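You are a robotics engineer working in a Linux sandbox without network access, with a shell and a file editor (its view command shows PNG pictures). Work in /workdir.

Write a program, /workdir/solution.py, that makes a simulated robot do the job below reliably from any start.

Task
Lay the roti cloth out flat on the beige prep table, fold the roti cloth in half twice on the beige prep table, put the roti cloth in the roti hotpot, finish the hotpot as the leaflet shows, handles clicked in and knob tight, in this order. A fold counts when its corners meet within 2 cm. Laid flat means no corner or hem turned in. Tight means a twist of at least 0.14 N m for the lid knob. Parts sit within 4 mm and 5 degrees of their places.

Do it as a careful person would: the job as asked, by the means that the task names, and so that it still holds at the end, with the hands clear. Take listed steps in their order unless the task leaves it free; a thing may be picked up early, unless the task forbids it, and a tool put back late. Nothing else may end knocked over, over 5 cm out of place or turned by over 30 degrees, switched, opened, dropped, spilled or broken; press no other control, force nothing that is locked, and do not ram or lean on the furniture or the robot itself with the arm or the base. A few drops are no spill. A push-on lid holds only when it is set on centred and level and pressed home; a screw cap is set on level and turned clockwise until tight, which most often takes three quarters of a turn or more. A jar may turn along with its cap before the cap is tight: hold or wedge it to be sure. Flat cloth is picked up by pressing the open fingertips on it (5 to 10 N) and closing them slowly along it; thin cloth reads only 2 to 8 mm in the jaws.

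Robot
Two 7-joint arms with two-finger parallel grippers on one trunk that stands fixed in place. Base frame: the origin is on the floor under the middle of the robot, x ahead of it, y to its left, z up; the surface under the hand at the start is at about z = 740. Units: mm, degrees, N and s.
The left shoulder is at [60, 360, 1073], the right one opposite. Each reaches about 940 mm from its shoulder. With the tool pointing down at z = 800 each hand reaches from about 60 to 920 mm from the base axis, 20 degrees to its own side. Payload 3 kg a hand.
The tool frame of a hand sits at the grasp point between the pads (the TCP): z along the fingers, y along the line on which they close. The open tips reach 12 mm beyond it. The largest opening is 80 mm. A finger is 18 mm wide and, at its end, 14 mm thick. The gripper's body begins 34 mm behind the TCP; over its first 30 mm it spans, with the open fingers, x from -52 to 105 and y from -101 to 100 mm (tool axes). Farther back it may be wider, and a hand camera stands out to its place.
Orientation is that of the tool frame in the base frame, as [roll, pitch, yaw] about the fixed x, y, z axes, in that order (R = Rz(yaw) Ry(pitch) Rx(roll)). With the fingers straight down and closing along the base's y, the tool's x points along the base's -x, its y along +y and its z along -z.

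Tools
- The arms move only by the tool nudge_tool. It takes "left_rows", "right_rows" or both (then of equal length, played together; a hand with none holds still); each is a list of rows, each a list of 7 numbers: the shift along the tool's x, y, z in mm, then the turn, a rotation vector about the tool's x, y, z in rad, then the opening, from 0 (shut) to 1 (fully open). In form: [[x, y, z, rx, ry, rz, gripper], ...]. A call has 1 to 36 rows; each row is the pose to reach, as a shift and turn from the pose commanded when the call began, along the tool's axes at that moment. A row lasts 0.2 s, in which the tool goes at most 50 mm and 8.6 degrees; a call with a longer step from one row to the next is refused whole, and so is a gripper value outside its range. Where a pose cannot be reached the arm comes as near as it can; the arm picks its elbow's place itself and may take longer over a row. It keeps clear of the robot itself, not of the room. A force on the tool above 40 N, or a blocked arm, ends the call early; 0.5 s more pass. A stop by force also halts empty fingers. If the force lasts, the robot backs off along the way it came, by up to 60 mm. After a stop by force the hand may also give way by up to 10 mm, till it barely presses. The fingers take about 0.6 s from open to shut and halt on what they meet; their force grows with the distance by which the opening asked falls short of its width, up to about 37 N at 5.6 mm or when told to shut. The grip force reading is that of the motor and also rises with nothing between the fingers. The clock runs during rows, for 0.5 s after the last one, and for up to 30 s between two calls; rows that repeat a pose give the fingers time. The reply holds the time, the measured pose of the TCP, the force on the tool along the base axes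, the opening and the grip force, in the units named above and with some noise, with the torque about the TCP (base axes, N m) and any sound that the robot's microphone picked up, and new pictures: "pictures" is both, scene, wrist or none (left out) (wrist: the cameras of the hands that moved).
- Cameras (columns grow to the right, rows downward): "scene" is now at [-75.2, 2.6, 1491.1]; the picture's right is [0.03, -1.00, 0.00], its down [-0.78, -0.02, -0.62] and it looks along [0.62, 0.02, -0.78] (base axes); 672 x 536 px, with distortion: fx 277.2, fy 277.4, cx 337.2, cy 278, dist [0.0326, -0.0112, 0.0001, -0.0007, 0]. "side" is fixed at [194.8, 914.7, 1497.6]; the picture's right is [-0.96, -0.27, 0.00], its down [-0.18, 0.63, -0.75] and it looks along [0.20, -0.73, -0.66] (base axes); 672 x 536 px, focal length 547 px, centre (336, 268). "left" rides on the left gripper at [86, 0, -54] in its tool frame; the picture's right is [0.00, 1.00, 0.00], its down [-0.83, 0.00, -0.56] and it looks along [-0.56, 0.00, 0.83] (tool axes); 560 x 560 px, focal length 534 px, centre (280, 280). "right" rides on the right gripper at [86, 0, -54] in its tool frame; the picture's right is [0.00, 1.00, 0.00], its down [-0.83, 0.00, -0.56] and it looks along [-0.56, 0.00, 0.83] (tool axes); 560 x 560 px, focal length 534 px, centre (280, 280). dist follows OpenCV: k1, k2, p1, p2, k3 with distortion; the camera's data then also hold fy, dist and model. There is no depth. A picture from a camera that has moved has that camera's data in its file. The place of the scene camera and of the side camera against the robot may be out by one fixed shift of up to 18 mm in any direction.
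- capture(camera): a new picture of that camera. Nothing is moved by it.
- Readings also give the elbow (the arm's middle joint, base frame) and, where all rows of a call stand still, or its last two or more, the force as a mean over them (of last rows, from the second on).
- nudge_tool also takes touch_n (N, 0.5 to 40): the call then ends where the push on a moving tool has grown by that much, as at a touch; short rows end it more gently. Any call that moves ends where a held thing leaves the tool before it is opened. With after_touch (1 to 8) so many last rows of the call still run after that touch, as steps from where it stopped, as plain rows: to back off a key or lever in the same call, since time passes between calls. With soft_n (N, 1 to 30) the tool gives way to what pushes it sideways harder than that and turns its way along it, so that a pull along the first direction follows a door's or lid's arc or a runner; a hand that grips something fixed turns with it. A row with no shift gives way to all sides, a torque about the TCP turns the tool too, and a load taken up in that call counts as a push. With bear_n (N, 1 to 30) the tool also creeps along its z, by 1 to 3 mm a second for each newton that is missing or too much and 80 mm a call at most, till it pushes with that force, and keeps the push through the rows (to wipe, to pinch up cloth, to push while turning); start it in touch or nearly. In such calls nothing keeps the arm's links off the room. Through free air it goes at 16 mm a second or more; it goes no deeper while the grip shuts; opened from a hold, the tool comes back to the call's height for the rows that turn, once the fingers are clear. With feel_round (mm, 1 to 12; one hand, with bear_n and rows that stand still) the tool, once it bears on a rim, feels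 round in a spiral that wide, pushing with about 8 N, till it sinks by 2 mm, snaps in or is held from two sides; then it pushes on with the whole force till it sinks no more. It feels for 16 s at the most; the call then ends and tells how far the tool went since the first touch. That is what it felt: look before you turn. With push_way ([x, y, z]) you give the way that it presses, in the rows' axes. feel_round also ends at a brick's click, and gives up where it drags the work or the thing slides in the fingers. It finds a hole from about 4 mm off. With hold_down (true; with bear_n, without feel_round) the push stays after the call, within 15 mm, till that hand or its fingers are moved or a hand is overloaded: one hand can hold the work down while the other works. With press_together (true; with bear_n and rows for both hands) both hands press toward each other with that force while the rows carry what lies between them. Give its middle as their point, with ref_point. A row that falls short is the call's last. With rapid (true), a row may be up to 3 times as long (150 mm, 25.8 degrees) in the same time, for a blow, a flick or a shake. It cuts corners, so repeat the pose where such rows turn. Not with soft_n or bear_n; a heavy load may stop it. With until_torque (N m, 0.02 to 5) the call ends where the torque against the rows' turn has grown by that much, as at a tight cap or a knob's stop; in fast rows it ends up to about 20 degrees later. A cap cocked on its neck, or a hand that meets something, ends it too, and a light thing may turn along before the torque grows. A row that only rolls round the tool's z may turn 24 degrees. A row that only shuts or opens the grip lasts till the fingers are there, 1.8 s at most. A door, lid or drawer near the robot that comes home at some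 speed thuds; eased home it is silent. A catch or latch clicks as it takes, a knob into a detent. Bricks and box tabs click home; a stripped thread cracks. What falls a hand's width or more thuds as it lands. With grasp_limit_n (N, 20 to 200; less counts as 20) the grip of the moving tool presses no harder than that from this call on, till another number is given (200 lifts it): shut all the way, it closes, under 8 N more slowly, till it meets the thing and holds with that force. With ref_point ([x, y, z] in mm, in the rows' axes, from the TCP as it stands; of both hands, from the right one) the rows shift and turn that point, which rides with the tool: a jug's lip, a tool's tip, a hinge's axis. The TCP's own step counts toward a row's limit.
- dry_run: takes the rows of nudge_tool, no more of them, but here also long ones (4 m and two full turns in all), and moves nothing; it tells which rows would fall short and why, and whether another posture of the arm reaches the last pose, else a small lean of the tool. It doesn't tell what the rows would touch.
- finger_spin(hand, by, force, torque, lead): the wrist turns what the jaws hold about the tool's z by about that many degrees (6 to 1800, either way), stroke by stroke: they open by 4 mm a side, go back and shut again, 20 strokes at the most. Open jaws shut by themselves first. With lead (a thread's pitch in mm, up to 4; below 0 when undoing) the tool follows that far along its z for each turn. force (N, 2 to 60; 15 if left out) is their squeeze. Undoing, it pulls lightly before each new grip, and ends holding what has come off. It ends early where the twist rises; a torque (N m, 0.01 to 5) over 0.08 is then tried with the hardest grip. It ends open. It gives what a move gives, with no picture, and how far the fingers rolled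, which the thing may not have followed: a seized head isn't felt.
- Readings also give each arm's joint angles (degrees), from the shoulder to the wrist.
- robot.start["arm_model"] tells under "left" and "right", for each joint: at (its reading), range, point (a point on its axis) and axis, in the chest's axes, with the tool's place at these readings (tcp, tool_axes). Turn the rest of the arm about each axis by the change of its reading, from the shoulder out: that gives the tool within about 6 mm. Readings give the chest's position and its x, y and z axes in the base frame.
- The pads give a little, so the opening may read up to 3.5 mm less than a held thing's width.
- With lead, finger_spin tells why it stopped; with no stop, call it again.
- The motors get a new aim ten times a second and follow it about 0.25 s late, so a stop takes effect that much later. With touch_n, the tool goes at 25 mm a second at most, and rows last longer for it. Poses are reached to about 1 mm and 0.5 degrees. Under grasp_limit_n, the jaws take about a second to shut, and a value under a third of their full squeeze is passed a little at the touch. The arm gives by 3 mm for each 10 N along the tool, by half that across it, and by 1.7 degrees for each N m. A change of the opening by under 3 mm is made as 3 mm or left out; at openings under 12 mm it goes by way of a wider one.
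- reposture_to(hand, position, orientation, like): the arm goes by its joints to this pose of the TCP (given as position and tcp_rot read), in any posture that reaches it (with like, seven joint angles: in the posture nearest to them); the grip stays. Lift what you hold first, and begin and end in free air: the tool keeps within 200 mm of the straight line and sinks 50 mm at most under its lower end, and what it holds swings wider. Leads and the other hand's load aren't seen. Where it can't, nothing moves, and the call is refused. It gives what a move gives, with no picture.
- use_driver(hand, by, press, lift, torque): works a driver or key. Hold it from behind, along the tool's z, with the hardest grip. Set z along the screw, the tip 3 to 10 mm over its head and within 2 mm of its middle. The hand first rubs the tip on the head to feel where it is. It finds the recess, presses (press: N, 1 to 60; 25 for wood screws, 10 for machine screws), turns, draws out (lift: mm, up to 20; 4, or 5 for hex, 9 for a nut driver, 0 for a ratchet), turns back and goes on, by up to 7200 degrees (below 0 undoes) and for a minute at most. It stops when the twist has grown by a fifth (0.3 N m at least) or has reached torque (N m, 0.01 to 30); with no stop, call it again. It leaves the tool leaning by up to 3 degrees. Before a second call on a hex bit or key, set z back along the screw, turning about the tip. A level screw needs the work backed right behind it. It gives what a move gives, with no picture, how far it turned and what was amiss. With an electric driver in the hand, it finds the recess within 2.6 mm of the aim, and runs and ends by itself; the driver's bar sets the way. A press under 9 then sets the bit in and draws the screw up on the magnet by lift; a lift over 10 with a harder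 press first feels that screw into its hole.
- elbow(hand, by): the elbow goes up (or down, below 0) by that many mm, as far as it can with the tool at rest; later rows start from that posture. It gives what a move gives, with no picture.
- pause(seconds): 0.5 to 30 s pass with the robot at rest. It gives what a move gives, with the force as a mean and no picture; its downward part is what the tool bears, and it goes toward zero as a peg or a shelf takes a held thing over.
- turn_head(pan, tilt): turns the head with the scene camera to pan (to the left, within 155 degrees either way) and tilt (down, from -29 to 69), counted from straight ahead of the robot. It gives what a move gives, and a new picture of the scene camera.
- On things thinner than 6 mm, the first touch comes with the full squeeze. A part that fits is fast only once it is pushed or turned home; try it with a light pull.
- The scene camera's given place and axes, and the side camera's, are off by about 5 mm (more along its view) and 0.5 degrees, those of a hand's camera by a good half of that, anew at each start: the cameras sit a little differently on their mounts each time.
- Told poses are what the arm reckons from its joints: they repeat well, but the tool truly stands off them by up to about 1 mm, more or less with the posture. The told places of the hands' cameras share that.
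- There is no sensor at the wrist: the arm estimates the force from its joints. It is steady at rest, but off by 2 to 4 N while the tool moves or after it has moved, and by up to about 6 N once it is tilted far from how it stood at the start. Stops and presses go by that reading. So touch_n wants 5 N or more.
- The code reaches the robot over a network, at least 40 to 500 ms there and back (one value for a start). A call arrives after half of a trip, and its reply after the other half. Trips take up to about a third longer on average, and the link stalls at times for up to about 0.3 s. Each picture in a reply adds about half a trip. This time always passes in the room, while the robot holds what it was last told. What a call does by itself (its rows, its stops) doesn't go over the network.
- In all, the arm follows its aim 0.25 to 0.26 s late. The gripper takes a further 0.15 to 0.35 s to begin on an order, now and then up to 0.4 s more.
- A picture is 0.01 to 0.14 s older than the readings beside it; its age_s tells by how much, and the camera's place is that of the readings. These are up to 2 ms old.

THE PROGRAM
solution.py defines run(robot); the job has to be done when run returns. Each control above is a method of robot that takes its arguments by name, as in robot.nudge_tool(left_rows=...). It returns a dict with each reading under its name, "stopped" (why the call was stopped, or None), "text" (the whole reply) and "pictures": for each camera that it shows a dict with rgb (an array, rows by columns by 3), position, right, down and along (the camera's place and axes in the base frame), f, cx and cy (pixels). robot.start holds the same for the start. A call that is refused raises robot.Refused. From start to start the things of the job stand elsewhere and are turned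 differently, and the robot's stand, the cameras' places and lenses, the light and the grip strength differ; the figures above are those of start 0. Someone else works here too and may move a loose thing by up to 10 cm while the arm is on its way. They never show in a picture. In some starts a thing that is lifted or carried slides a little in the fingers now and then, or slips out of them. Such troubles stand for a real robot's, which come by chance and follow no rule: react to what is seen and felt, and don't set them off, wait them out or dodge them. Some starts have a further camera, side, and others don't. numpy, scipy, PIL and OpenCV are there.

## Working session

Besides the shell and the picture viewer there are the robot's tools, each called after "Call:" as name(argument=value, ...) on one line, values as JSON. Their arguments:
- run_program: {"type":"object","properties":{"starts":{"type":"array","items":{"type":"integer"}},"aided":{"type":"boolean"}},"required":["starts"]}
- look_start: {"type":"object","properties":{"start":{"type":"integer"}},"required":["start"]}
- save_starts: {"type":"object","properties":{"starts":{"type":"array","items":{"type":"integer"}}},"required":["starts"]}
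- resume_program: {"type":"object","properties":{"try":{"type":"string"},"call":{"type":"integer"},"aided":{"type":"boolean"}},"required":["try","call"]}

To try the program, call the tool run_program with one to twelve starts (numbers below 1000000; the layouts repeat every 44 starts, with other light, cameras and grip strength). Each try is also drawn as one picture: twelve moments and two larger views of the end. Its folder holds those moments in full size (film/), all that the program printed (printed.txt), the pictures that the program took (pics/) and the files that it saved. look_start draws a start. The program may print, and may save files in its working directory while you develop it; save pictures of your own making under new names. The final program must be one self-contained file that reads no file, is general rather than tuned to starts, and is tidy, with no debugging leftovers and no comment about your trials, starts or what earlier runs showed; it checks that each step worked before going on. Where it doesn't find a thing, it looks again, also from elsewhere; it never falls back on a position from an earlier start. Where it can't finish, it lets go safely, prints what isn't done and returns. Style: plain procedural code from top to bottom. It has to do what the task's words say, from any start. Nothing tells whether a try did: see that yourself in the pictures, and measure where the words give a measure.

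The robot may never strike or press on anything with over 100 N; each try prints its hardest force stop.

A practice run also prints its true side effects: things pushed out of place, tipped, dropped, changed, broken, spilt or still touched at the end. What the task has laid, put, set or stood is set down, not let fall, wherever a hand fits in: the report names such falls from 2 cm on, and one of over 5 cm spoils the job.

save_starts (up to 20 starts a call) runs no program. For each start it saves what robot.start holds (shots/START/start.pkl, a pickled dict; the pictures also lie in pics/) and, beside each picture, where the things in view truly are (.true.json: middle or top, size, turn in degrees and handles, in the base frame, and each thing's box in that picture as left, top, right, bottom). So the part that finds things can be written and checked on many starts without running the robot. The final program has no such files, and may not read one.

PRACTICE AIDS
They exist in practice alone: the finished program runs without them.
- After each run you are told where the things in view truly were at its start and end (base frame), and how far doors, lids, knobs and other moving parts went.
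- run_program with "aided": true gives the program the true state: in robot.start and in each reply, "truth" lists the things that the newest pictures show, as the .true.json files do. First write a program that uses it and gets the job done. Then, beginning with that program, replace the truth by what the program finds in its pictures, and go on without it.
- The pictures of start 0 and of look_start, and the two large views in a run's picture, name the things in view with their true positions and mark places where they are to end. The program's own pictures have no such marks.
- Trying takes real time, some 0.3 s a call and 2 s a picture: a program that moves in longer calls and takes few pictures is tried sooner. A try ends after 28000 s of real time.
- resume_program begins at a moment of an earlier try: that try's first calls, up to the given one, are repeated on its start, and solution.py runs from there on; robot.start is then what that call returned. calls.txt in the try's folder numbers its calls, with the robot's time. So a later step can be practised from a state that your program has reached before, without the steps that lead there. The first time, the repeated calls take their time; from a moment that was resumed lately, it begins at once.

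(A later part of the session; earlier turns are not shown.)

View /workdir/dev/v.png

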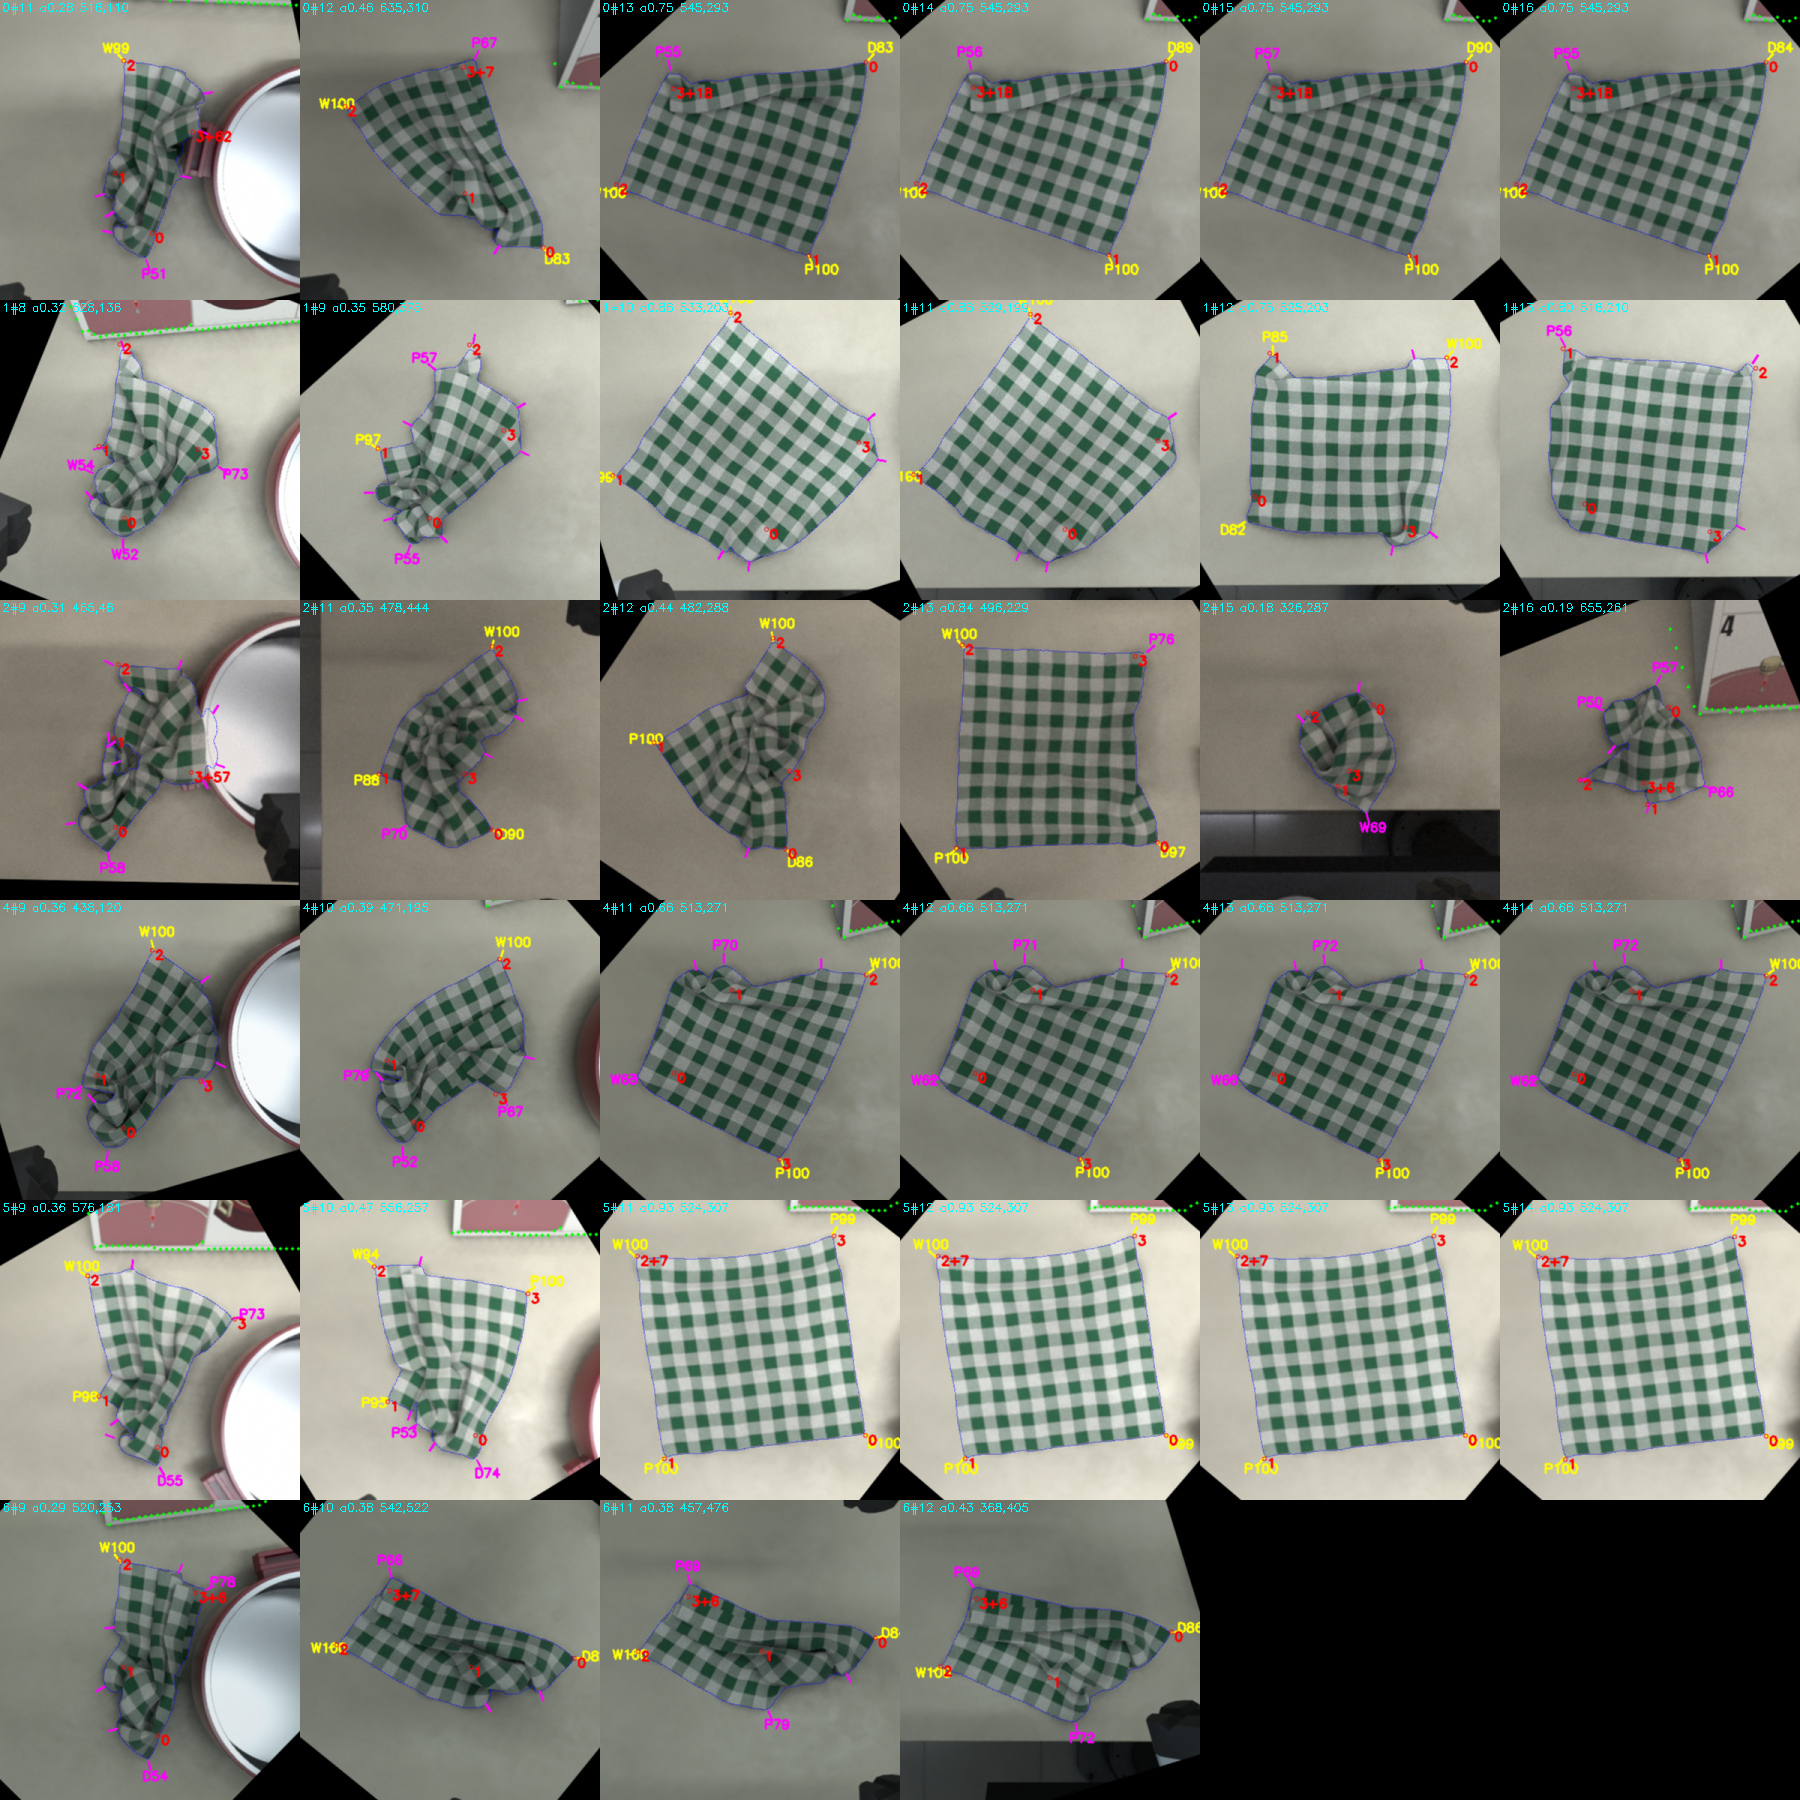

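```bash
cd /workdir; wc -l src/*.py; cat src/head.py src/arm.py
```

```text
  260 src/arm.py
  411 src/cloth.py
   48 src/head.py
   37 src/main.py
  104 src/pot.py
  264 src/see.py
 1124 total
"""Spread the roti cloth, fold it twice, lay it in the hotpot and finish the hotpot.

Lengths are in mm and angles in degrees, in the base frame. A pose is [x, y, z, yaw, tilt, roll]
of the TCP; with the three angles at 0 the fingers point down, close along y and have their camera at -x.
"""
import itertools

import cv2
import numpy as np
from scipy import ndimage, optimize
from scipy.spatial.distance import cdist
from scipy.spatial.transform import Rotation

HANDS = ("left", "right")
SHOULDER = {"left": np.array([60.0, 360.0, 1073.0]), "right": np.array([60.0, -360.0, 1073.0])}
SIDE_OF = {"left": 1, "right": -1}
FINGERS_DOWN = np.diag([-1.0, 1.0, -1.0])
TIP = 12.0
CAMERA_AT = np.array([86.0, 0.0, -54.0])
CAMERA_TILT = 34.2
LOOK_FROM = {"left": 470.0, "right": 360.0}
BODY = np.array([[x, y, -34] for x in (-22, 22) for y in range(-101, 102, 25)]
                + [[-52, y, -48] for y in (-40, 0, 40)]
                + [[x, y, -45] for x in (55, 80, 105) for y in (-22, 22)]
                + [[55 * np.cos(a), 55 * np.sin(a), z] for a in np.arange(8) * np.pi / 4 for z in (-110, -170, -230)])
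PLAN = 640

TABLE = 740.0
SIDE = 275.0
CHECK = SIDE / 16
SCOOP_LEAN, OVERHANG = 58.0, 22.0
SPREADING_MOVES = 20

POT_RADIUS, STEEL_RADIUS, POT_FLOOR, POT_RIM = 132.0, 127.4, 752.0, 810.0
SOCKET_RADIUS, SOCKET_TOP = 149.0, 790.0
HANDLE_TOP, KNOB_TOP = 809.0, 773.0
STUD_TOP, SEATED_STUD_TOP, RING_BELOW_STUD = 776.0, 839.0, 20.0

now = {}
grip = {}
world = {"tint": {hand: np.zeros(3) for hand in HANDS}, "camera error": {hand: np.zeros(3) for hand in HANDS},
         "leaflet": np.zeros((0, 2)), "pot": {"centre": np.array([550.0, 0.0])}}


class GiveUp(Exception):
    pass


# ---------------------------------------------------------------- geometry

def unit(vector):
    return np.asarray(vector, float) / max(np.linalg.norm(vector), 1e-9)


def heading(vector):
    return float(np.degrees(np.arctan2(vector[1], vector[0])))


def toward(angle):
    return np.array([np.cos(np.radians(angle)), np.sin(np.radians(angle))])


def turned(vector, angle):
    return vector[0] * toward(angle) + vector[1] * toward(angle + 90)


def wrap(angle, period=360.0):
    return (angle + period / 2) % period - period / 2


def axes(pose):
    return Rotation.from_euler("ZYX", pose[3:6], degrees=True).as_matrix() @ FINGERS_DOWN


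def bearing(hand, place):
    return heading(np.asarray(place[:2]) - SHOULDER[hand][:2])


def middle_yaw(hand, place):
    """The yaw at which the wrist has as much room to turn one way as the other."""
    return bearing(hand, place) - 45 * SIDE_OF[hand]


def make_pose(hand, place, z, yaw, tilt=0.0, roll=0.0):
    middle = middle_yaw(hand, place)
    return np.array([place[0], place[1], z, middle + wrap(yaw - middle), tilt, roll])


def tip_pose(hand, place, height, yaw, tilt=0.0, roll=0.0):
    """The pose that has the fingertips at this place, so high above the table."""
    pose = make_pose(hand, place, TABLE + height + 7 * abs(np.sin(np.radians(tilt))), yaw, tilt, roll)
    pose[:3] -= TIP * axes(pose)[:, 2]
    return pose


def pose_of(hand):
    matrix = Rotation.from_euler("xyz", now[hand + "_tcp_rot"], degrees=True).as_matrix()
    place = now[hand + "_position"]
    return make_pose(hand, place, place[2], *Rotation.from_matrix(matrix @ FINGERS_DOWN).as_euler("ZYX", degrees=True))


def shifted(pose, x=0.0, y=0.0, z=0.0, yaw=0.0):
    return pose + np.array([x, y, z, yaw, 0, 0])


def at_least(pose, z):
    return shifted(pose, z=max(z - pose[2], 0))


def stretch_of(hand, pose):
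    """How far the wrist is from the shoulder."""
    fingers = axes(pose)[:, 2]
    wrist = pose[:3] - 207 * fingers - SHOULDER[hand]
    along = wrist @ fingers
    return np.hypot(np.linalg.norm(wrist - along * fingers) - 88, along)


def within_reach(hand, pose):
    return 255 < stretch_of(hand, pose) < 698 and abs(pose[3] - middle_yaw(hand, pose)) < 152


def leaning(hand, place, height, yaw):
    """A tip pose, leaned toward the shoulder or away from it as far as the reach calls for."""
    way = toward(bearing(hand, place) - yaw) * np.sign(500 - np.linalg.norm(place - SHOULDER[hand][:2]))
    for lean in range(0, 52, 2):
        pose = tip_pose(hand, place, height, yaw, lean * way[0], -lean * way[1])
        if 272 < stretch_of(hand, pose) < 696:
            break
    return pose


def body_of(pose):
    return pose[:3] + BODY @ axes(pose).T


def has_room(hand, pose):
    """Whether the arm reaches the pose with its hand clear of the table, the pot and the leaflet."""
    fingers = pose[:3] + np.array([[0, y, TIP] for y in (-45, 0, 45)]) @ axes(pose).T
    body = body_of(pose)
    points = np.vstack([body, fingers])
    radial, lateral = np.abs(turned_all(points[:, :2] - world["pot"]["centre"], -world["pot"]["sockets"])).T
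    in_pot = (np.hypot(radial, lateral) < POT_RADIUS + 14) & (points[:, 2] < POT_RIM + 8)
    in_socket = (radial < SOCKET_RADIUS + 26) & (lateral < 48) & (points[:, 2] < SOCKET_TOP + 8)
    past_foot = points[:, None, 0] - 0.55 * (points[:, None, 2] - TABLE) - world["leaflet"][:, 0]
    in_leaflet = (past_foot > -14) & (np.abs(points[:, None, 1] - world["leaflet"][:, 1]) < 25)
    return within_reach(hand, pose) and body[:, 2].min() > TABLE + 8 and not (in_pot.any() or in_socket.any() or in_leaflet.any())


def turned_all(points, angle):
    return points @ np.array([toward(angle), toward(angle + 90)])


def hands_apart(poses):
    return cdist(body_of(poses["left"]), body_of(poses["right"])).min() > 20


# ---------------------------------------------------------------- moving the arms

def gap_of(hand):
    return now[hand + "_finger_gap"]


def play(robot, tracks, gaps=None, **options):
    """Play a pose a row for each hand, with a finger gap a row if given. Tells whether nothing stopped it."""
    count = len(next(iter(tracks.values())))
    base = {hand: pose_of(hand) for hand in tracks}
    for first in range(0, count, 36):
        rows = {}
        for hand, track in tracks.items():
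            frame, rows[hand + "_rows"] = axes(base[hand]), []
            for index in range(first, min(first + 36, count)):
                grip[hand] = grip[hand] if gaps is None else gaps[index]
                shift = frame.T @ (track[index][:3] - base[hand][:3])
                turn = Rotation.from_matrix(frame.T @ axes(track[index])).as_rotvec()
                rows[hand + "_rows"].append([*map(float, shift), *map(float, turn), float(grip[hand]) / 80])
            base[hand] = track[index]
        now.update(robot.nudge_tool(**rows, **options))
        if now["stopped"]:
            return False
    return True


def move(robot, paths, step=45.0, hold=0, gap=None, **options):
    """Move the hands together through their waypoints. Tells whether they arrived."""
    paths = {hand: np.vstack([pose_of(hand), path]) for hand, path in paths.items()}
    legs = np.max([np.maximum(np.linalg.norm(np.diff(path[:, :3], axis=0), axis=1) / step,
                              np.abs(np.diff(path[:, 3:], axis=0)).sum(axis=1) / 8.2) for path in paths.values()], axis=0)
    marks = np.concatenate([[0], np.cumsum(np.ceil(legs + 1e-6))])
    ticks = np.concatenate([np.arange(1, marks[-1]), [marks[-1] - 0.25] * int(legs[-1] > 1), [marks[-1]] * (1 + hold)])
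    tracks = {hand: np.column_stack([np.interp(ticks, marks, column) for column in path.T]) for hand, path in paths.items()}
    free = play(robot, tracks, None if gap is None else [gap] * len(ticks), **options)
    misses = [pose_of(hand) - path[-1] for hand, path in paths.items()]
    return free and all(np.linalg.norm(miss[:3]) < 12 and np.abs(wrap(miss[3:])).max() < 5 for miss in misses)


def rise(robot, hands, by):
    return move(robot, {hand: [shifted(pose_of(hand), z=by)] for hand in hands})


def repose(robot, hand, pose):
    """Go to a pose by the joints, with the elbow over the line from the shoulder to the hand."""
    swing = -SIDE_OF[hand] * bearing(hand, pose)
    orientation = Rotation.from_matrix(axes(pose)).as_euler("xyz", degrees=True)
    try:
        now.update(robot.reposture_to(hand=hand, position=pose[:3].tolist(), orientation=orientation.tolist(),
                                      like=[swing, 0, 0, 120, 0, 60, swing + SIDE_OF[hand] * float(pose[3])]))
    except robot.Refused:
        return False
    return True


def go_high(robot, hand, pose, gap=None):
    """Go up clear of the things and on to a pose high over the table, and end with the elbow up."""
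    for _ in range(3):
        arrived = move(robot, {hand: [at_least(pose_of(hand), 890), pose]}, gap=gap)
        joints = now[hand + "_joint angles"]
        if arrived and abs(joints[2]) < 50 and abs(joints[4]) < 90:
            return True
        if pose_of(hand)[2] > 870 and repose(robot, hand, pose) or arrived:
            return True
    return False


def park(robot, hand):
    place = [400, 560] if hand == "left" else [400, -330]
    go_high(robot, hand, make_pose(hand, place, 1020, -90 * SIDE_OF[hand]))


def descend(robot, poses, gap):
    """Bring the hands down on these poses from straight above."""
    above = {hand: [at_least(pose_of(hand), 800), at_least(pose, min(pose_of(hand)[2], 885)), shifted(pose, z=10)]
             for hand, pose in poses.items()}
    return move(robot, above, gap=gap) and move(robot, {hand: [pose] for hand, pose in poses.items()})


def set_gap(robot, hand, gap):
    play(robot, {hand: [pose_of(hand)] * 2}, [gap] * 2)
    return gap_of(hand)


# ---------------------------------------------------------------- looking

def glance(robot, hand, aim):
    """A picture from where the hand is, with the camera's error of mounting and its colour cast taken out."""
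    now.update(robot.capture(camera=hand))
    picture, error = now["pictures"][hand], world["camera error"][hand]
    view = {name: np.array(picture[name], float) for name in ("position", "right", "down", "along", "f", "cx", "cy")}
    view.update(aim=aim, yaw=pose_of(hand)[3], planes=colour_planes(picture["rgb"]))
    view["position"] -= [*turned(error, view["yaw"]), error[2]]
    view["planes"] -= world["tint"][hand]
    view["clear"] = np.ones(view["planes"].shape[:2], np.uint8)
    for finger in (-1, 1):
        column = int(view["cx"] + finger * (2.6 * gap_of(hand) + 35))
        cv2.rectangle(view["clear"], (column - 80, 412), (column + 80, 560), 0, -1)
    return view


def look(robot, hand, place, z, turn=None):
    """A picture straight down on a place at the level z."""
    if turn is None:
        turn = np.interp(np.linalg.norm(place - SHOULDER[hand][:2]), [350, 620], [85, 175])
    pose = make_pose(hand, place, z + LOOK_FROM[hand], bearing(hand, place) - turn * SIDE_OF[hand], CAMERA_TILT)
    pose[:3] -= axes(pose) @ CAMERA_AT
    go_high(robot, hand, pose, gap=80)
    return glance(robot, hand, place)


def measure_tint(robot, hand, place):
    world["tint"][hand] += table_tint(look(robot, hand, np.asarray(place, float), TABLE + 30)["planes"])


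def locate(robot, hand, name, finder, likely, z, within=12.0):
    """Find a thing and look straight down on it. The search begins at the likely place and spreads over the table."""
    grid = [np.array([x, y]) for x in (400.0, 620.0) for y in SIDE_OF[hand] * np.arange(-100.0, 750, 200)]
    for place in [np.asarray(likely, float)] + sorted(grid, key=lambda spot: np.linalg.norm(spot - likely)):
        for _ in range(4):
            found = finder(look(robot, hand, place, z))
            if found is None:
                break
            if np.linalg.norm(found["centre"] - place) < within and found.get("whole", True):
                return found
            place = found["centre"]
        else:
            return found
    raise GiveUp(f"the {name} is not to be seen")


def calibrate(robot, hand, finder, place, z):
    """Find how far the camera sits off sideways, from one thing seen with the hand turned both ways."""
    for turns in ((-70, 100), (-20, 150)):
        views = [look(robot, hand, place, z, turn) for turn in turns]
        seen = [finder(view) for view in views]
        if all(seen):
            frames = [np.column_stack([toward(view["yaw"]), toward(view["yaw"] + 90)]) for view in views]
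            error = np.linalg.solve(frames[0] - frames[1], seen[0]["centre"] - seen[1]["centre"])
            if np.linalg.norm(error) < 15:
                world["camera error"][hand][:2] += error
                return seen[0]["centre"] - frames[0] @ error
    raise GiveUp(f"the {hand} camera can't be checked")


def locate_pot(robot, hand):
    """Find the pot anew; the size of its rim in the picture corrects the camera's height."""
    world["pot"] = locate(robot, hand, "hotpot", find_pot, world["pot"]["centre"], POT_RIM, within=25)
    world["camera error"][hand][2] += LOOK_FROM[hand] * (1 - STEEL_RADIUS / world["pot"]["radius"])
    return world["pot"]
```

```bash
cd /workdir; cat src/cloth.py
```

```text
# ---------------------------------------------------------------- handling cloth

def view_cloth(robot, z=TABLE + 2):
    cloth = locate(robot, "left", "roti cloth", lambda view: find_cloth(view, z), world["cloth"], TABLE, within=90)
    world["cloth"] = cloth["centre"]
    return cloth


def pinch_pose(hand, place, yaw, tilts=(0, 6, -6, 12, -12, 18, 24, 30)):
    """The least tilted pose in which the hand has room to pinch at a place, if there is one."""
    poses = (tip_pose(hand, place, 3, yaw, tilt) for tilt in tilts)
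    return next((pose for pose in poses if has_room(hand, pose)), None)


def corner_pose(hand, tip, out, turn, inset=40):
    return pinch_pose(hand, tip - inset * toward(out), out + turn)


def holds_cloth(hand):
    return gap_of(hand) > 0.8


def pinch(robot, poses, gap=46):
    """Press the open fingertips on the cloth and close them slowly along it. Tells whether all hands hold it."""
    for opening in (gap, gap + 10, gap + 20):
        if not descend(robot, poses, opening):
            return False
        gaps = np.concatenate([[opening] * 3, np.arange(opening - 5.5, 0, -5.5), [0] * 4])
        # Rows that only shut the grip would each wait for the fingers, so the hand stirs a little.
        stirs = 0.3 * (-1.0) ** np.arange(len(gaps)) * (np.diff(gaps, prepend=opening) < 0)
        play(robot, {hand: [shifted(pose_of(hand), *stir * toward(pose[3])) for stir in stirs]
                     for hand, pose in poses.items()}, gaps, bear_n=8)
        poses = {hand: pose for hand, pose in poses.items() if not holds_cloth(hand)}
        if not poses:
            return True
        rise(robot, poses, 20)
    return False


def smooth_out(robot, ways):
    """Let pinched corners go, stroking each outward so that it lies flat."""
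    gaps = np.concatenate([[0, 0], np.linspace(12, 44, 8), [44]])
    runs = np.concatenate([[0, 0], np.linspace(3, 22, 8), [22]])
    play(robot, {hand: [shifted(pose_of(hand), *run * toward(way)) for run in runs] for hand, way in ways.items()},
         gaps, bear_n=5)
    rise(robot, ways, 60)


def let_cloth_go(robot, hands):
    """Lower the hands to the table, open them and take them away."""
    for hand in hands:
        if holds_cloth(hand) and grip[hand] == 0:
            move(robot, {hand: [shifted(pose_of(hand), z=min(TABLE + 35 - pose_of(hand)[2], 0))]}, step=25)
    move(robot, {hand: [pose_of(hand)] for hand in hands}, hold=2, gap=50)
    rise(robot, hands, 60)
    park(robot, "right")


def shove(robot, at, to, turn=0.0, yaws=(-90, 90, 0, 180, -45, 45, -135, 135), gap=80):
    """Press the left hand's open fingertips on the cloth and slide it over the table as it lies."""
    for yaw in yaws:
        start = tip_pose("left", at, 5, yaw)
        end = shifted(start, *(to - at), yaw=turn)
        if has_room("left", start) and has_room("left", end):
            break
    else:
        return False
    if not descend(robot, {"left": start}, gap):
        return False
    start = pose_of("left")
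    count = int(max(np.linalg.norm(to - at) / 15, abs(turn) / 7)) + 1
    track = [start] * 6 + [shifted(start, *part * (to - at), yaw=part * turn) for part in np.arange(1, count + 1) / count]
    free = play(robot, {"left": track + track[-1:]}, bear_n=6)
    rise(robot, ["left"], 50)
    world["cloth"] = to + turned(world["cloth"] - at, turn)
    return free


def both_hands(x, y, span, height, yaw):
    return {"right": leaning("right", [x, y], height, yaw), "left": leaning("left", [x, y + span], height, -yaw)}


def carry_with_both(robot, stations, **options):
    arrived = move(robot, {hand: [station[hand] for station in stations] for hand in HANDS}, **options)
    return arrived and all(holds_cloth(hand) for hand in HANDS)


# ---------------------------------------------------------------- spreading the cloth

def follows(first, second):
    """Whether the checks allow that one hem joins these corners, with the cloth to the left of it."""
    return first["kind"][1] == second["kind"][0] and first["kind"][0] != second["kind"][1]


def flat_corners(cloth):
    """The corners counterclockwise from the near right one, if the cloth lies flat with nothing turned in."""
    corners = [bend for bend in cloth["bends"] if bend["fit"] > 0.7]
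    if len(corners) != 4 or not all(map(follows, corners, corners[1:] + corners[:1])):
        return None
    tips = np.array([corner["tip"] for corner in corners])
    if np.linalg.norm(tips - np.roll(tips, 1, axis=0), axis=1).min() < SIDE - 11 or cloth["area"] < 0.94:
        return None
    return np.roll(tips, -tips.sum(axis=1).argmin(), axis=0)


def corner_pairs(cloth):
    """Pairs of bends that may be the two ends of a hem, the likeliest first."""
    corners = [bend for bend in cloth["bends"] if bend["fit"] > 0.62]
    pairs = []
    for first, second in itertools.permutations(corners, 2):
        hem = second["tip"] - first["tip"]
        splay = np.array([wrap(first["out"] - heading(hem) + 135), wrap(second["out"] - heading(hem) + 45)])
        merit = first["fit"] + second["fit"] - np.abs(splay).sum() / 400
        if follows(first, second) and 100 < np.linalg.norm(hem) < SIDE + 12 and np.abs(splay).max() < 70 and merit > 1.35:
            pairs.append({"tips": np.array([first["tip"], second["tip"]]), "outs": np.array([first["out"], second["out"]]), "merit": merit})
    pairs.sort(key=lambda pair: -pair["merit"])
    return [pair for pair in pairs if pair["merit"] > pairs[0]["merit"] - 0.3]


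def laying_stations(hand, outward, turn):
    """Where a hand goes to hang the cloth by a corner and draw it over the table, away from the robot or toward it."""
    way, (near, right) = 1 if outward else -1, world["spot"]
    start, y = near - 40 if outward else near + 290, right + 38 + 198 * (hand == "left")
    out = SIDE_OF[hand] * (90 - 45 * way)
    return [leaning(hand, [start + way * run, y], height, out + turn)
            for run, height in ((0, 300), (0, 250), (80, 205), (220, 40), (260, 12), (265, 6))], out


def choose_spot():
    """The near right corner of where the cloth is to lie: left of the pot, and as far out as the leaflet lets it."""
    for near in np.arange(max(world["front"] + 18, 385), world["front"] - 50, -10):
        world["spot"] = np.array([near, world["pot"]["centre"][1] + 214])
        far_hem = world["spot"] + [[SIDE + 10, y] for y in range(0, 275, 25)]
        if lies_clear(far_hem) and all(has_room(hand, laying_stations(hand, True, 180)[0][-1]) for hand in HANDS):
            return


def lifting_stations(start, end):
    """Stations for both hands from the table up to where they hang the cloth; the hem between them turns as a whole."""
    hems = [poses["left"][:2] - poses["right"][:2] for poses in (start, end)]
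    spans, stations = np.linalg.norm(hems, axis=1), []
    for part, height in ((0, 50), (0.2, 130), (0.4, 200), (0.6, 250), (0.8, 280), (1, 300)):
        poses = {hand: at_least(start[hand] + part * (end[hand] - start[hand]), TABLE + TIP + height) for hand in HANDS}
        middle = (poses["left"][:2] + poses["right"][:2]) / 2
        hem = np.interp(part, [0, 0.4], spans) * toward(heading(hems[0]) + part * wrap(heading(hems[1]) - heading(hems[0])))
        for hand in HANDS:
            poses[hand][:2] = middle + SIDE_OF[hand] * hem / 2
        stations.append(poses)
    return stations


def plan_laying(tips, outs, outward):
    """The grips on the two corners of a hem and the hands' stations for laying the cloth, if there is room for all."""
    choices = {}
    for hand, tip, out in zip(("right", "left") if outward else ("left", "right"), tips, outs):
        choices[hand], aside = [], 15 * SIDE_OF[hand] * (1 if outward else -1)
        for turn in (180, 0, 180 + aside, aside):
            start = corner_pose(hand, tip, out, turn)
            if start is not None:
                stations, last_out = laying_stations(hand, outward, turn)
                if abs(stations[0][3] - start[3]) < 140 and within_reach(hand, stations[0]) and has_room(hand, stations[-1]):
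                    choices[hand].append({"grips": start, "lay": stations, "outs": last_out})
        if not choices[hand]:
            return None
    for left, right in itertools.product(choices["left"], choices["right"]):
        plan = {key: {"left": left[key], "right": right[key]} for key in ("grips", "outs")}
        plan["lay"] = [dict(zip(HANDS, poses)) for poses in zip(left["lay"], right["lay"])]
        plan["lift"] = lifting_stations(plan["grips"], plan["lay"][0])
        if all(hands_apart(poses) and all(has_room(hand, poses[hand]) for hand in HANDS) for poses in plan["lift"]):
            return plan
    return None


def lay_out(robot, plan):
    if not pinch(robot, plan["grips"]):
        return let_cloth_go(robot, HANDS)
    world["cloth"] = world["spot"] + SIDE / 2
    if carry_with_both(robot, plan["lift"], step=35, hold=4) and carry_with_both(robot, plan["lay"][1:], step=25):
        smooth_out(robot, plan["outs"])
        park(robot, "right")
    else:
        let_cloth_go(robot, HANDS)


def lies_clear(points):
    """Whether cloth with this outline would be on the table and off the pot and the leaflet."""
    return (points[:, 0].min() > world["front"] - 15 and points[:, 1].max() < world["left edge"] - 10
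            and np.linalg.norm(points - world["pot"]["centre"], axis=1).min() > SOCKET_RADIUS + 20
            and cdist(points, world["leaflet"]).min(initial=99) > 20)


def bring_within_reach(robot, cloth, pair):
    """Slide and turn the cloth as little as lets both hands take this pair of corners."""
    depth = cv2.distanceTransform(cloth["mask"].astype(np.uint8), cv2.DIST_L2, 5)
    at = cloth["plan"]["origin"] + cv2.minMaxLoc(cv2.GaussianBlur(depth, (0, 0), 12))[3]
    places = [world["spot"] + [x, y] for x in range(30, 220, 35) for y in range(60, 250, 35)]
    choices = sorted(itertools.product(places, range(-180, 180, 20)),
                     key=lambda choice: np.linalg.norm(choice[0] - at) + 2 * abs(choice[1]))
    for to, turn in choices:
        moved = to + turned_all(pair["tips"] - at, turn)
        if lies_clear(to + turned_all(cloth["outline"][::20] - at, turn)) and all(
                plan_laying(moved + margin, pair["outs"] + turn + slack, True) for margin, slack in (((10, 10), 8), ((-5, -8), -8))):
            return depth.max() > 30 and shove(robot, at, to, turn, gap=np.clip(2 * depth.max() - 34, 30, 80))
    return False


def drag_out(robot, cloth, tried, chance):
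    """Pull a corner, or else what sticks out most, away from the heap and over the free part of the table."""
    middle = np.array([max(world["spot"][0], world["front"]) + 150, world["spot"][1] + 190])
    places = [np.maximum(middle + 160 * toward(angle), [world["front"] + 75, 0]) for angle in range(0, 360, 30)]
    rim = [{"fit": 0.0, "tip": tip, "out": heading(tip - cloth["centre"])} for tip in cloth["outline"][::90]]
    choices = []
    for bend, place in itertools.product(cloth["bends"] + rim, places):
        pull, sticks_out = place - bend["tip"], bend["tip"] - cloth["centre"]
        merit = (2 * bend["fit"] + np.linalg.norm(sticks_out) / 300 + unit(pull) @ unit(sticks_out)
                 + min(np.linalg.norm(pull), 200) / 200 + 0.6 * unit(place - middle) @ unit(pull)
                 - 0.7 * sum(np.linalg.norm(bend["tip"] - spot) < 60 for spot in tried[-3:]) + chance.normal(0, 0.05 * len(tried)))
        choices.append((merit, bend, place))
    for _, bend, place in sorted(choices, key=lambda choice: -choice[0]):
        starts = (corner_pose("left", bend["tip"], bend["out"], turn, inset)
                  for inset in (40, 60) for turn in (180, 0, 150, -150, 30, -30))
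        start = next((pose for pose in starts if pose is not None), None)
        if start is None:
            continue
        way, wrist = heading(place - start[:2]), middle_yaw("left", place)
        end = leaning("left", place, 7, np.clip(start[3] + wrap(way - bend["out"]), wrist - 145, wrist + 145))
        if not has_room("left", end):
            continue
        tried.append(bend["tip"])
        if not pinch(robot, {"left": start}, gap=50):
            return let_cloth_go(robot, ["left"])
        move(robot, {"left": [shifted(pose_of("left"), z=14), shifted((start + end) / 2, z=14), end]}, step=20)
        smooth_out(robot, {"left": bend["out"] + end[3] - start[3]})
        world["cloth"], tried[-1] = place - 100 * toward(way), place + 45 * toward(way)
        return
    raise GiveUp("no part of the cloth can be taken")


def spread(robot):
    """Work on the cloth until it lies flat on the table, and give its corners."""
    tried, chance, shoved = [], np.random.default_rng(0), False
    for _ in range(SPREADING_MOVES):
        cloth = view_cloth(robot)
        corners, pairs = flat_corners(cloth), corner_pairs(cloth)
        overhang = world["front"] - cloth["outline"][:, 0].min()
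        if overhang > -3 and cloth["area"] > 0.7 and not shoved:
            shoved = shove(robot, cloth["centre"] + [60, 0], cloth["centre"] + [100 + overhang, 0])
            continue
        if corners is not None:
            return corners
        plans = (plan_laying(pair["tips"], pair["outs"], outward) for outward in (True, False) for pair in pairs)
        plan = next(filter(None, plans), None)
        if plan:
            lay_out(robot, plan)
            shoved = False
        elif not shoved and any(bring_within_reach(robot, cloth, pair) for pair in pairs):
            shoved = True
        else:
            drag_out(robot, cloth, tried, chance)
            shoved = False
    raise GiveUp("the cloth won't lie flat")


# ---------------------------------------------------------------- folding the cloth

def view_folded(robot, z):
    return box_of(view_cloth(robot, z))


def fold_line_grips(corners):
    right, left = corners[:2].mean(axis=0), corners[2:].mean(axis=0)
    along = heading(left - right)
    grips = {"right": pinch_pose("right", right + 20 * toward(along), along, (0, -5, -10)),
             "left": pinch_pose("left", left - 20 * toward(along), along + 180, (0,))}
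    return None if any(pose is None for pose in grips.values()) else grips


def square_up(robot, corners):
    """Slide the flat cloth as little as lets both hands take it by its middle line."""
    centre, turn = corners.mean(axis=0), wrap(90 - heading(corners[2:].sum(axis=0) - corners[:2].sum(axis=0)))
    places = [np.array([world["front"] + x, world["pot"]["centre"][1] + y]) for x in range(145, 260, 12) for y in range(340, 450, 10)]
    for to in sorted(places, key=lambda place: np.linalg.norm(place - centre)):
        moved = to + turned_all(corners - centre, turn)
        if all(fold_line_grips(moved + margin) for margin in ((5, 5), (0, -8))):
            lead = 60 * unit(to - centre)
            return shove(robot, centre + lead, to + turned(lead, turn), turn)
    return False


def fold_once(robot):
    """Lift the flat cloth by its middle line, so that its halves hang together, and lay it down as a strip."""
    for _ in range(3):
        corners = spread(robot)
        grips = fold_line_grips(corners)
        if grips or not square_up(robot, corners):
            break
    if not grips:
        return False
    span = np.linalg.norm(grips["left"][:2] - grips["right"][:2]) + 1
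    x, y = max(world["front"] + 45, 400), world["pot"]["centre"][1] + 262
    hang = [both_hands(x + run, y, span, height, 90) for run, height in ((100, 150), (180, 165))]
    lay = [both_hands(x + run, y, span, height, 90) for run, height in ((180, 125), (130, 100), (40, 25), (0, 10), (0, 8))]
    laid = (pinch(robot, grips, gap=50)
            and carry_with_both(robot, [{hand: shifted(pose_of(hand), z=30) for hand in HANDS}] + hang, step=25, hold=4)
            and carry_with_both(robot, lay, step=20))
    let_cloth_go(robot, HANDS)
    world["cloth"] = np.array([x + 50, y + span / 2])
    strip = view_folded(robot, TABLE + 5)
    return laid and abs(strip["width"] - SIDE / 2) < 9 and abs(strip["length"] - SIDE) < 14


def edge_pose(x, y, height, lean=SCOOP_LEAN):
    """The left hand's fingertips at this place, with the hand leaned out over the table's left edge."""
    return tip_pose("left", [x, y], height, 0, 0, -lean)


def push_over_edge(robot, length):
    """Slide the folded cloth until it lies square with one end over the table's left edge. Gives its right end's middle."""
    wanted = world["left edge"] + OVERHANG - length
    for _ in range(4):
        box = view_folded(robot, TABLE + 5)
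        skew = wrap(box["heading"] - 90, 90)
        reach = box["length"] if abs(wrap(box["heading"] - 90, 180)) < 45 else box["width"]
        end = box["centre"] - reach / 2 * toward(90 + skew)
        if abs(end[1] - wanted) < 5 and abs(skew) < 3:
            return end, skew
        x = np.clip(end[0], world["front"] + 85, 540)
        shove(robot, end + (length - 62) * toward(90 + skew), np.array([x, wanted + length - 62]), -skew, yaws=(-90, 90))
    return None, 0


def scoop(robot, x):
    """Close the left hand round what hangs over the table's left edge, one finger from below. Gives the thickness held."""
    def lower_tip_at(out, height, gap):
        across = toward(SCOOP_LEAN) * gap / 2
        return edge_pose(x, world["left edge"] + out - across[0], height + across[1])

    approach = [edge_pose(x, world["left edge"] + 30, 90, 20), lower_tip_at(55, -36, 80), lower_tip_at(5, -36, 80)]
    closing = [(5, -26, 80), (5, -16, 72), (5, -8, 60), (4, -3, 48), (4, 0, 36), (3, 1, 24), (3, 2, 12)] + [(3, 3, 0)] * 4
    if move(robot, {"left": approach}, gap=80):
        play(robot, {"left": [lower_tip_at(*row) for row in closing]}, [row[2] for row in closing])
    return gap_of("left")


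def back_off_edge(robot):
    move(robot, {"left": [pose_of("left")]}, hold=2, gap=30)
    move(robot, {"left": [shifted(pose_of("left"), y=60), shifted(pose_of("left"), y=60, z=100)]}, step=20)


def fold_again(robot):
    """Take the strip's left end at the table's edge and lay it over onto the right end."""
    for _ in range(3):
        end, skew = push_over_edge(robot, SIDE)
        if end is None:
            return False
        off_middle = (SIDE / 4 - 48) * toward(skew)
        start = end + off_middle + SIDE * toward(90 + skew)
        if 1.2 < scoop(robot, start[0]) < 8:
            break
        back_off_edge(robot)
    else:
        return False
    crease = end[1] + SIDE / 2
    radius = world["left edge"] + 3 - crease
    arc = [edge_pose(np.interp(angle, [0, 180], [start[0], end[0] + off_middle[0]]), crease + radius * toward(angle)[0],
                     0.8 * radius * toward(angle)[1] + angle / 15, np.interp(angle, [30, 130], [SCOOP_LEAN, -27]))
           for angle in range(15, 181, 15)]
    move(robot, {"left": arc}, step=25)
    move(robot, {"left": [pose_of("left")]}, hold=3, gap=20)
    move(robot, {"left": [shifted(pose_of("left"), y=-35, z=8), shifted(pose_of("left"), y=-50, z=60)]}, step=15)
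    world["cloth"] = end + [0, SIDE / 4]
    packet = view_folded(robot, TABLE + 7)
    return SIDE / 2 - 14 < packet["width"] and packet["length"] < SIDE / 2 + 12


def fold_cloth(robot):
    for _ in range(3):
        if fold_once(robot) and fold_again(robot):
            return
    raise GiveUp("the folds don't come out true")


def stow_cloth(robot):
    """Take the folded cloth by its open edges at the table's edge and lay it on the floor of the pot."""
    packet = view_folded(robot, TABLE + 7)
    turn = 180 - wrap(packet["heading"] - 90, 90)
    if not shove(robot, packet["centre"], packet["centre"], turn, yaws=(-135, -90, -170)):
        raise GiveUp("the folded cloth can't be turned")
    pot = locate_pot(robot, "left")
    for _ in range(3):
        end, skew = push_over_edge(robot, SIDE / 2 - 4)
        if end is not None and 2.6 < scoop(robot, end[0] - SIDE / 4 + 55 - SIDE / 2 * toward(skew)[1]) < 10:
            break
        back_off_edge(robot)
    else:
        raise GiveUp("the folded cloth can't be taken")
    x, edge = pose_of("left")[0], world["left edge"]
    move(robot, {"left": [edge_pose(x, edge - 10, 50), edge_pose(x, edge - 60, 130, 20), edge_pose(x, edge - 120, 200, 0)]}, step=20, hold=2)
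    stations = [leaning("left", pot["centre"] + [55 - SIDE / 4, y], height, 0)
                for y, height in ((-68, 215), (-68, 130), (-38, 108), (17, 60), (42, 30))]
    move(robot, {"left": stations[:1]}, step=30, hold=3)
    move(robot, {"left": stations[1:]}, step=15, hold=2)
    move(robot, {"left": [pose_of("left")]}, hold=3, gap=44)
    move(robot, {"left": [shifted(pose_of("left"), z=90)]}, step=15)
    world["cloth"] = pot["centre"]
    packet = view_folded(robot, POT_FLOOR + 7)
    park(robot, "left")
    if np.linalg.norm(packet["centre"] - pot["centre"]) > 45 or packet["length"] > SIDE / 2 + 18:
        raise GiveUp("the cloth doesn't lie folded in the hotpot")
```

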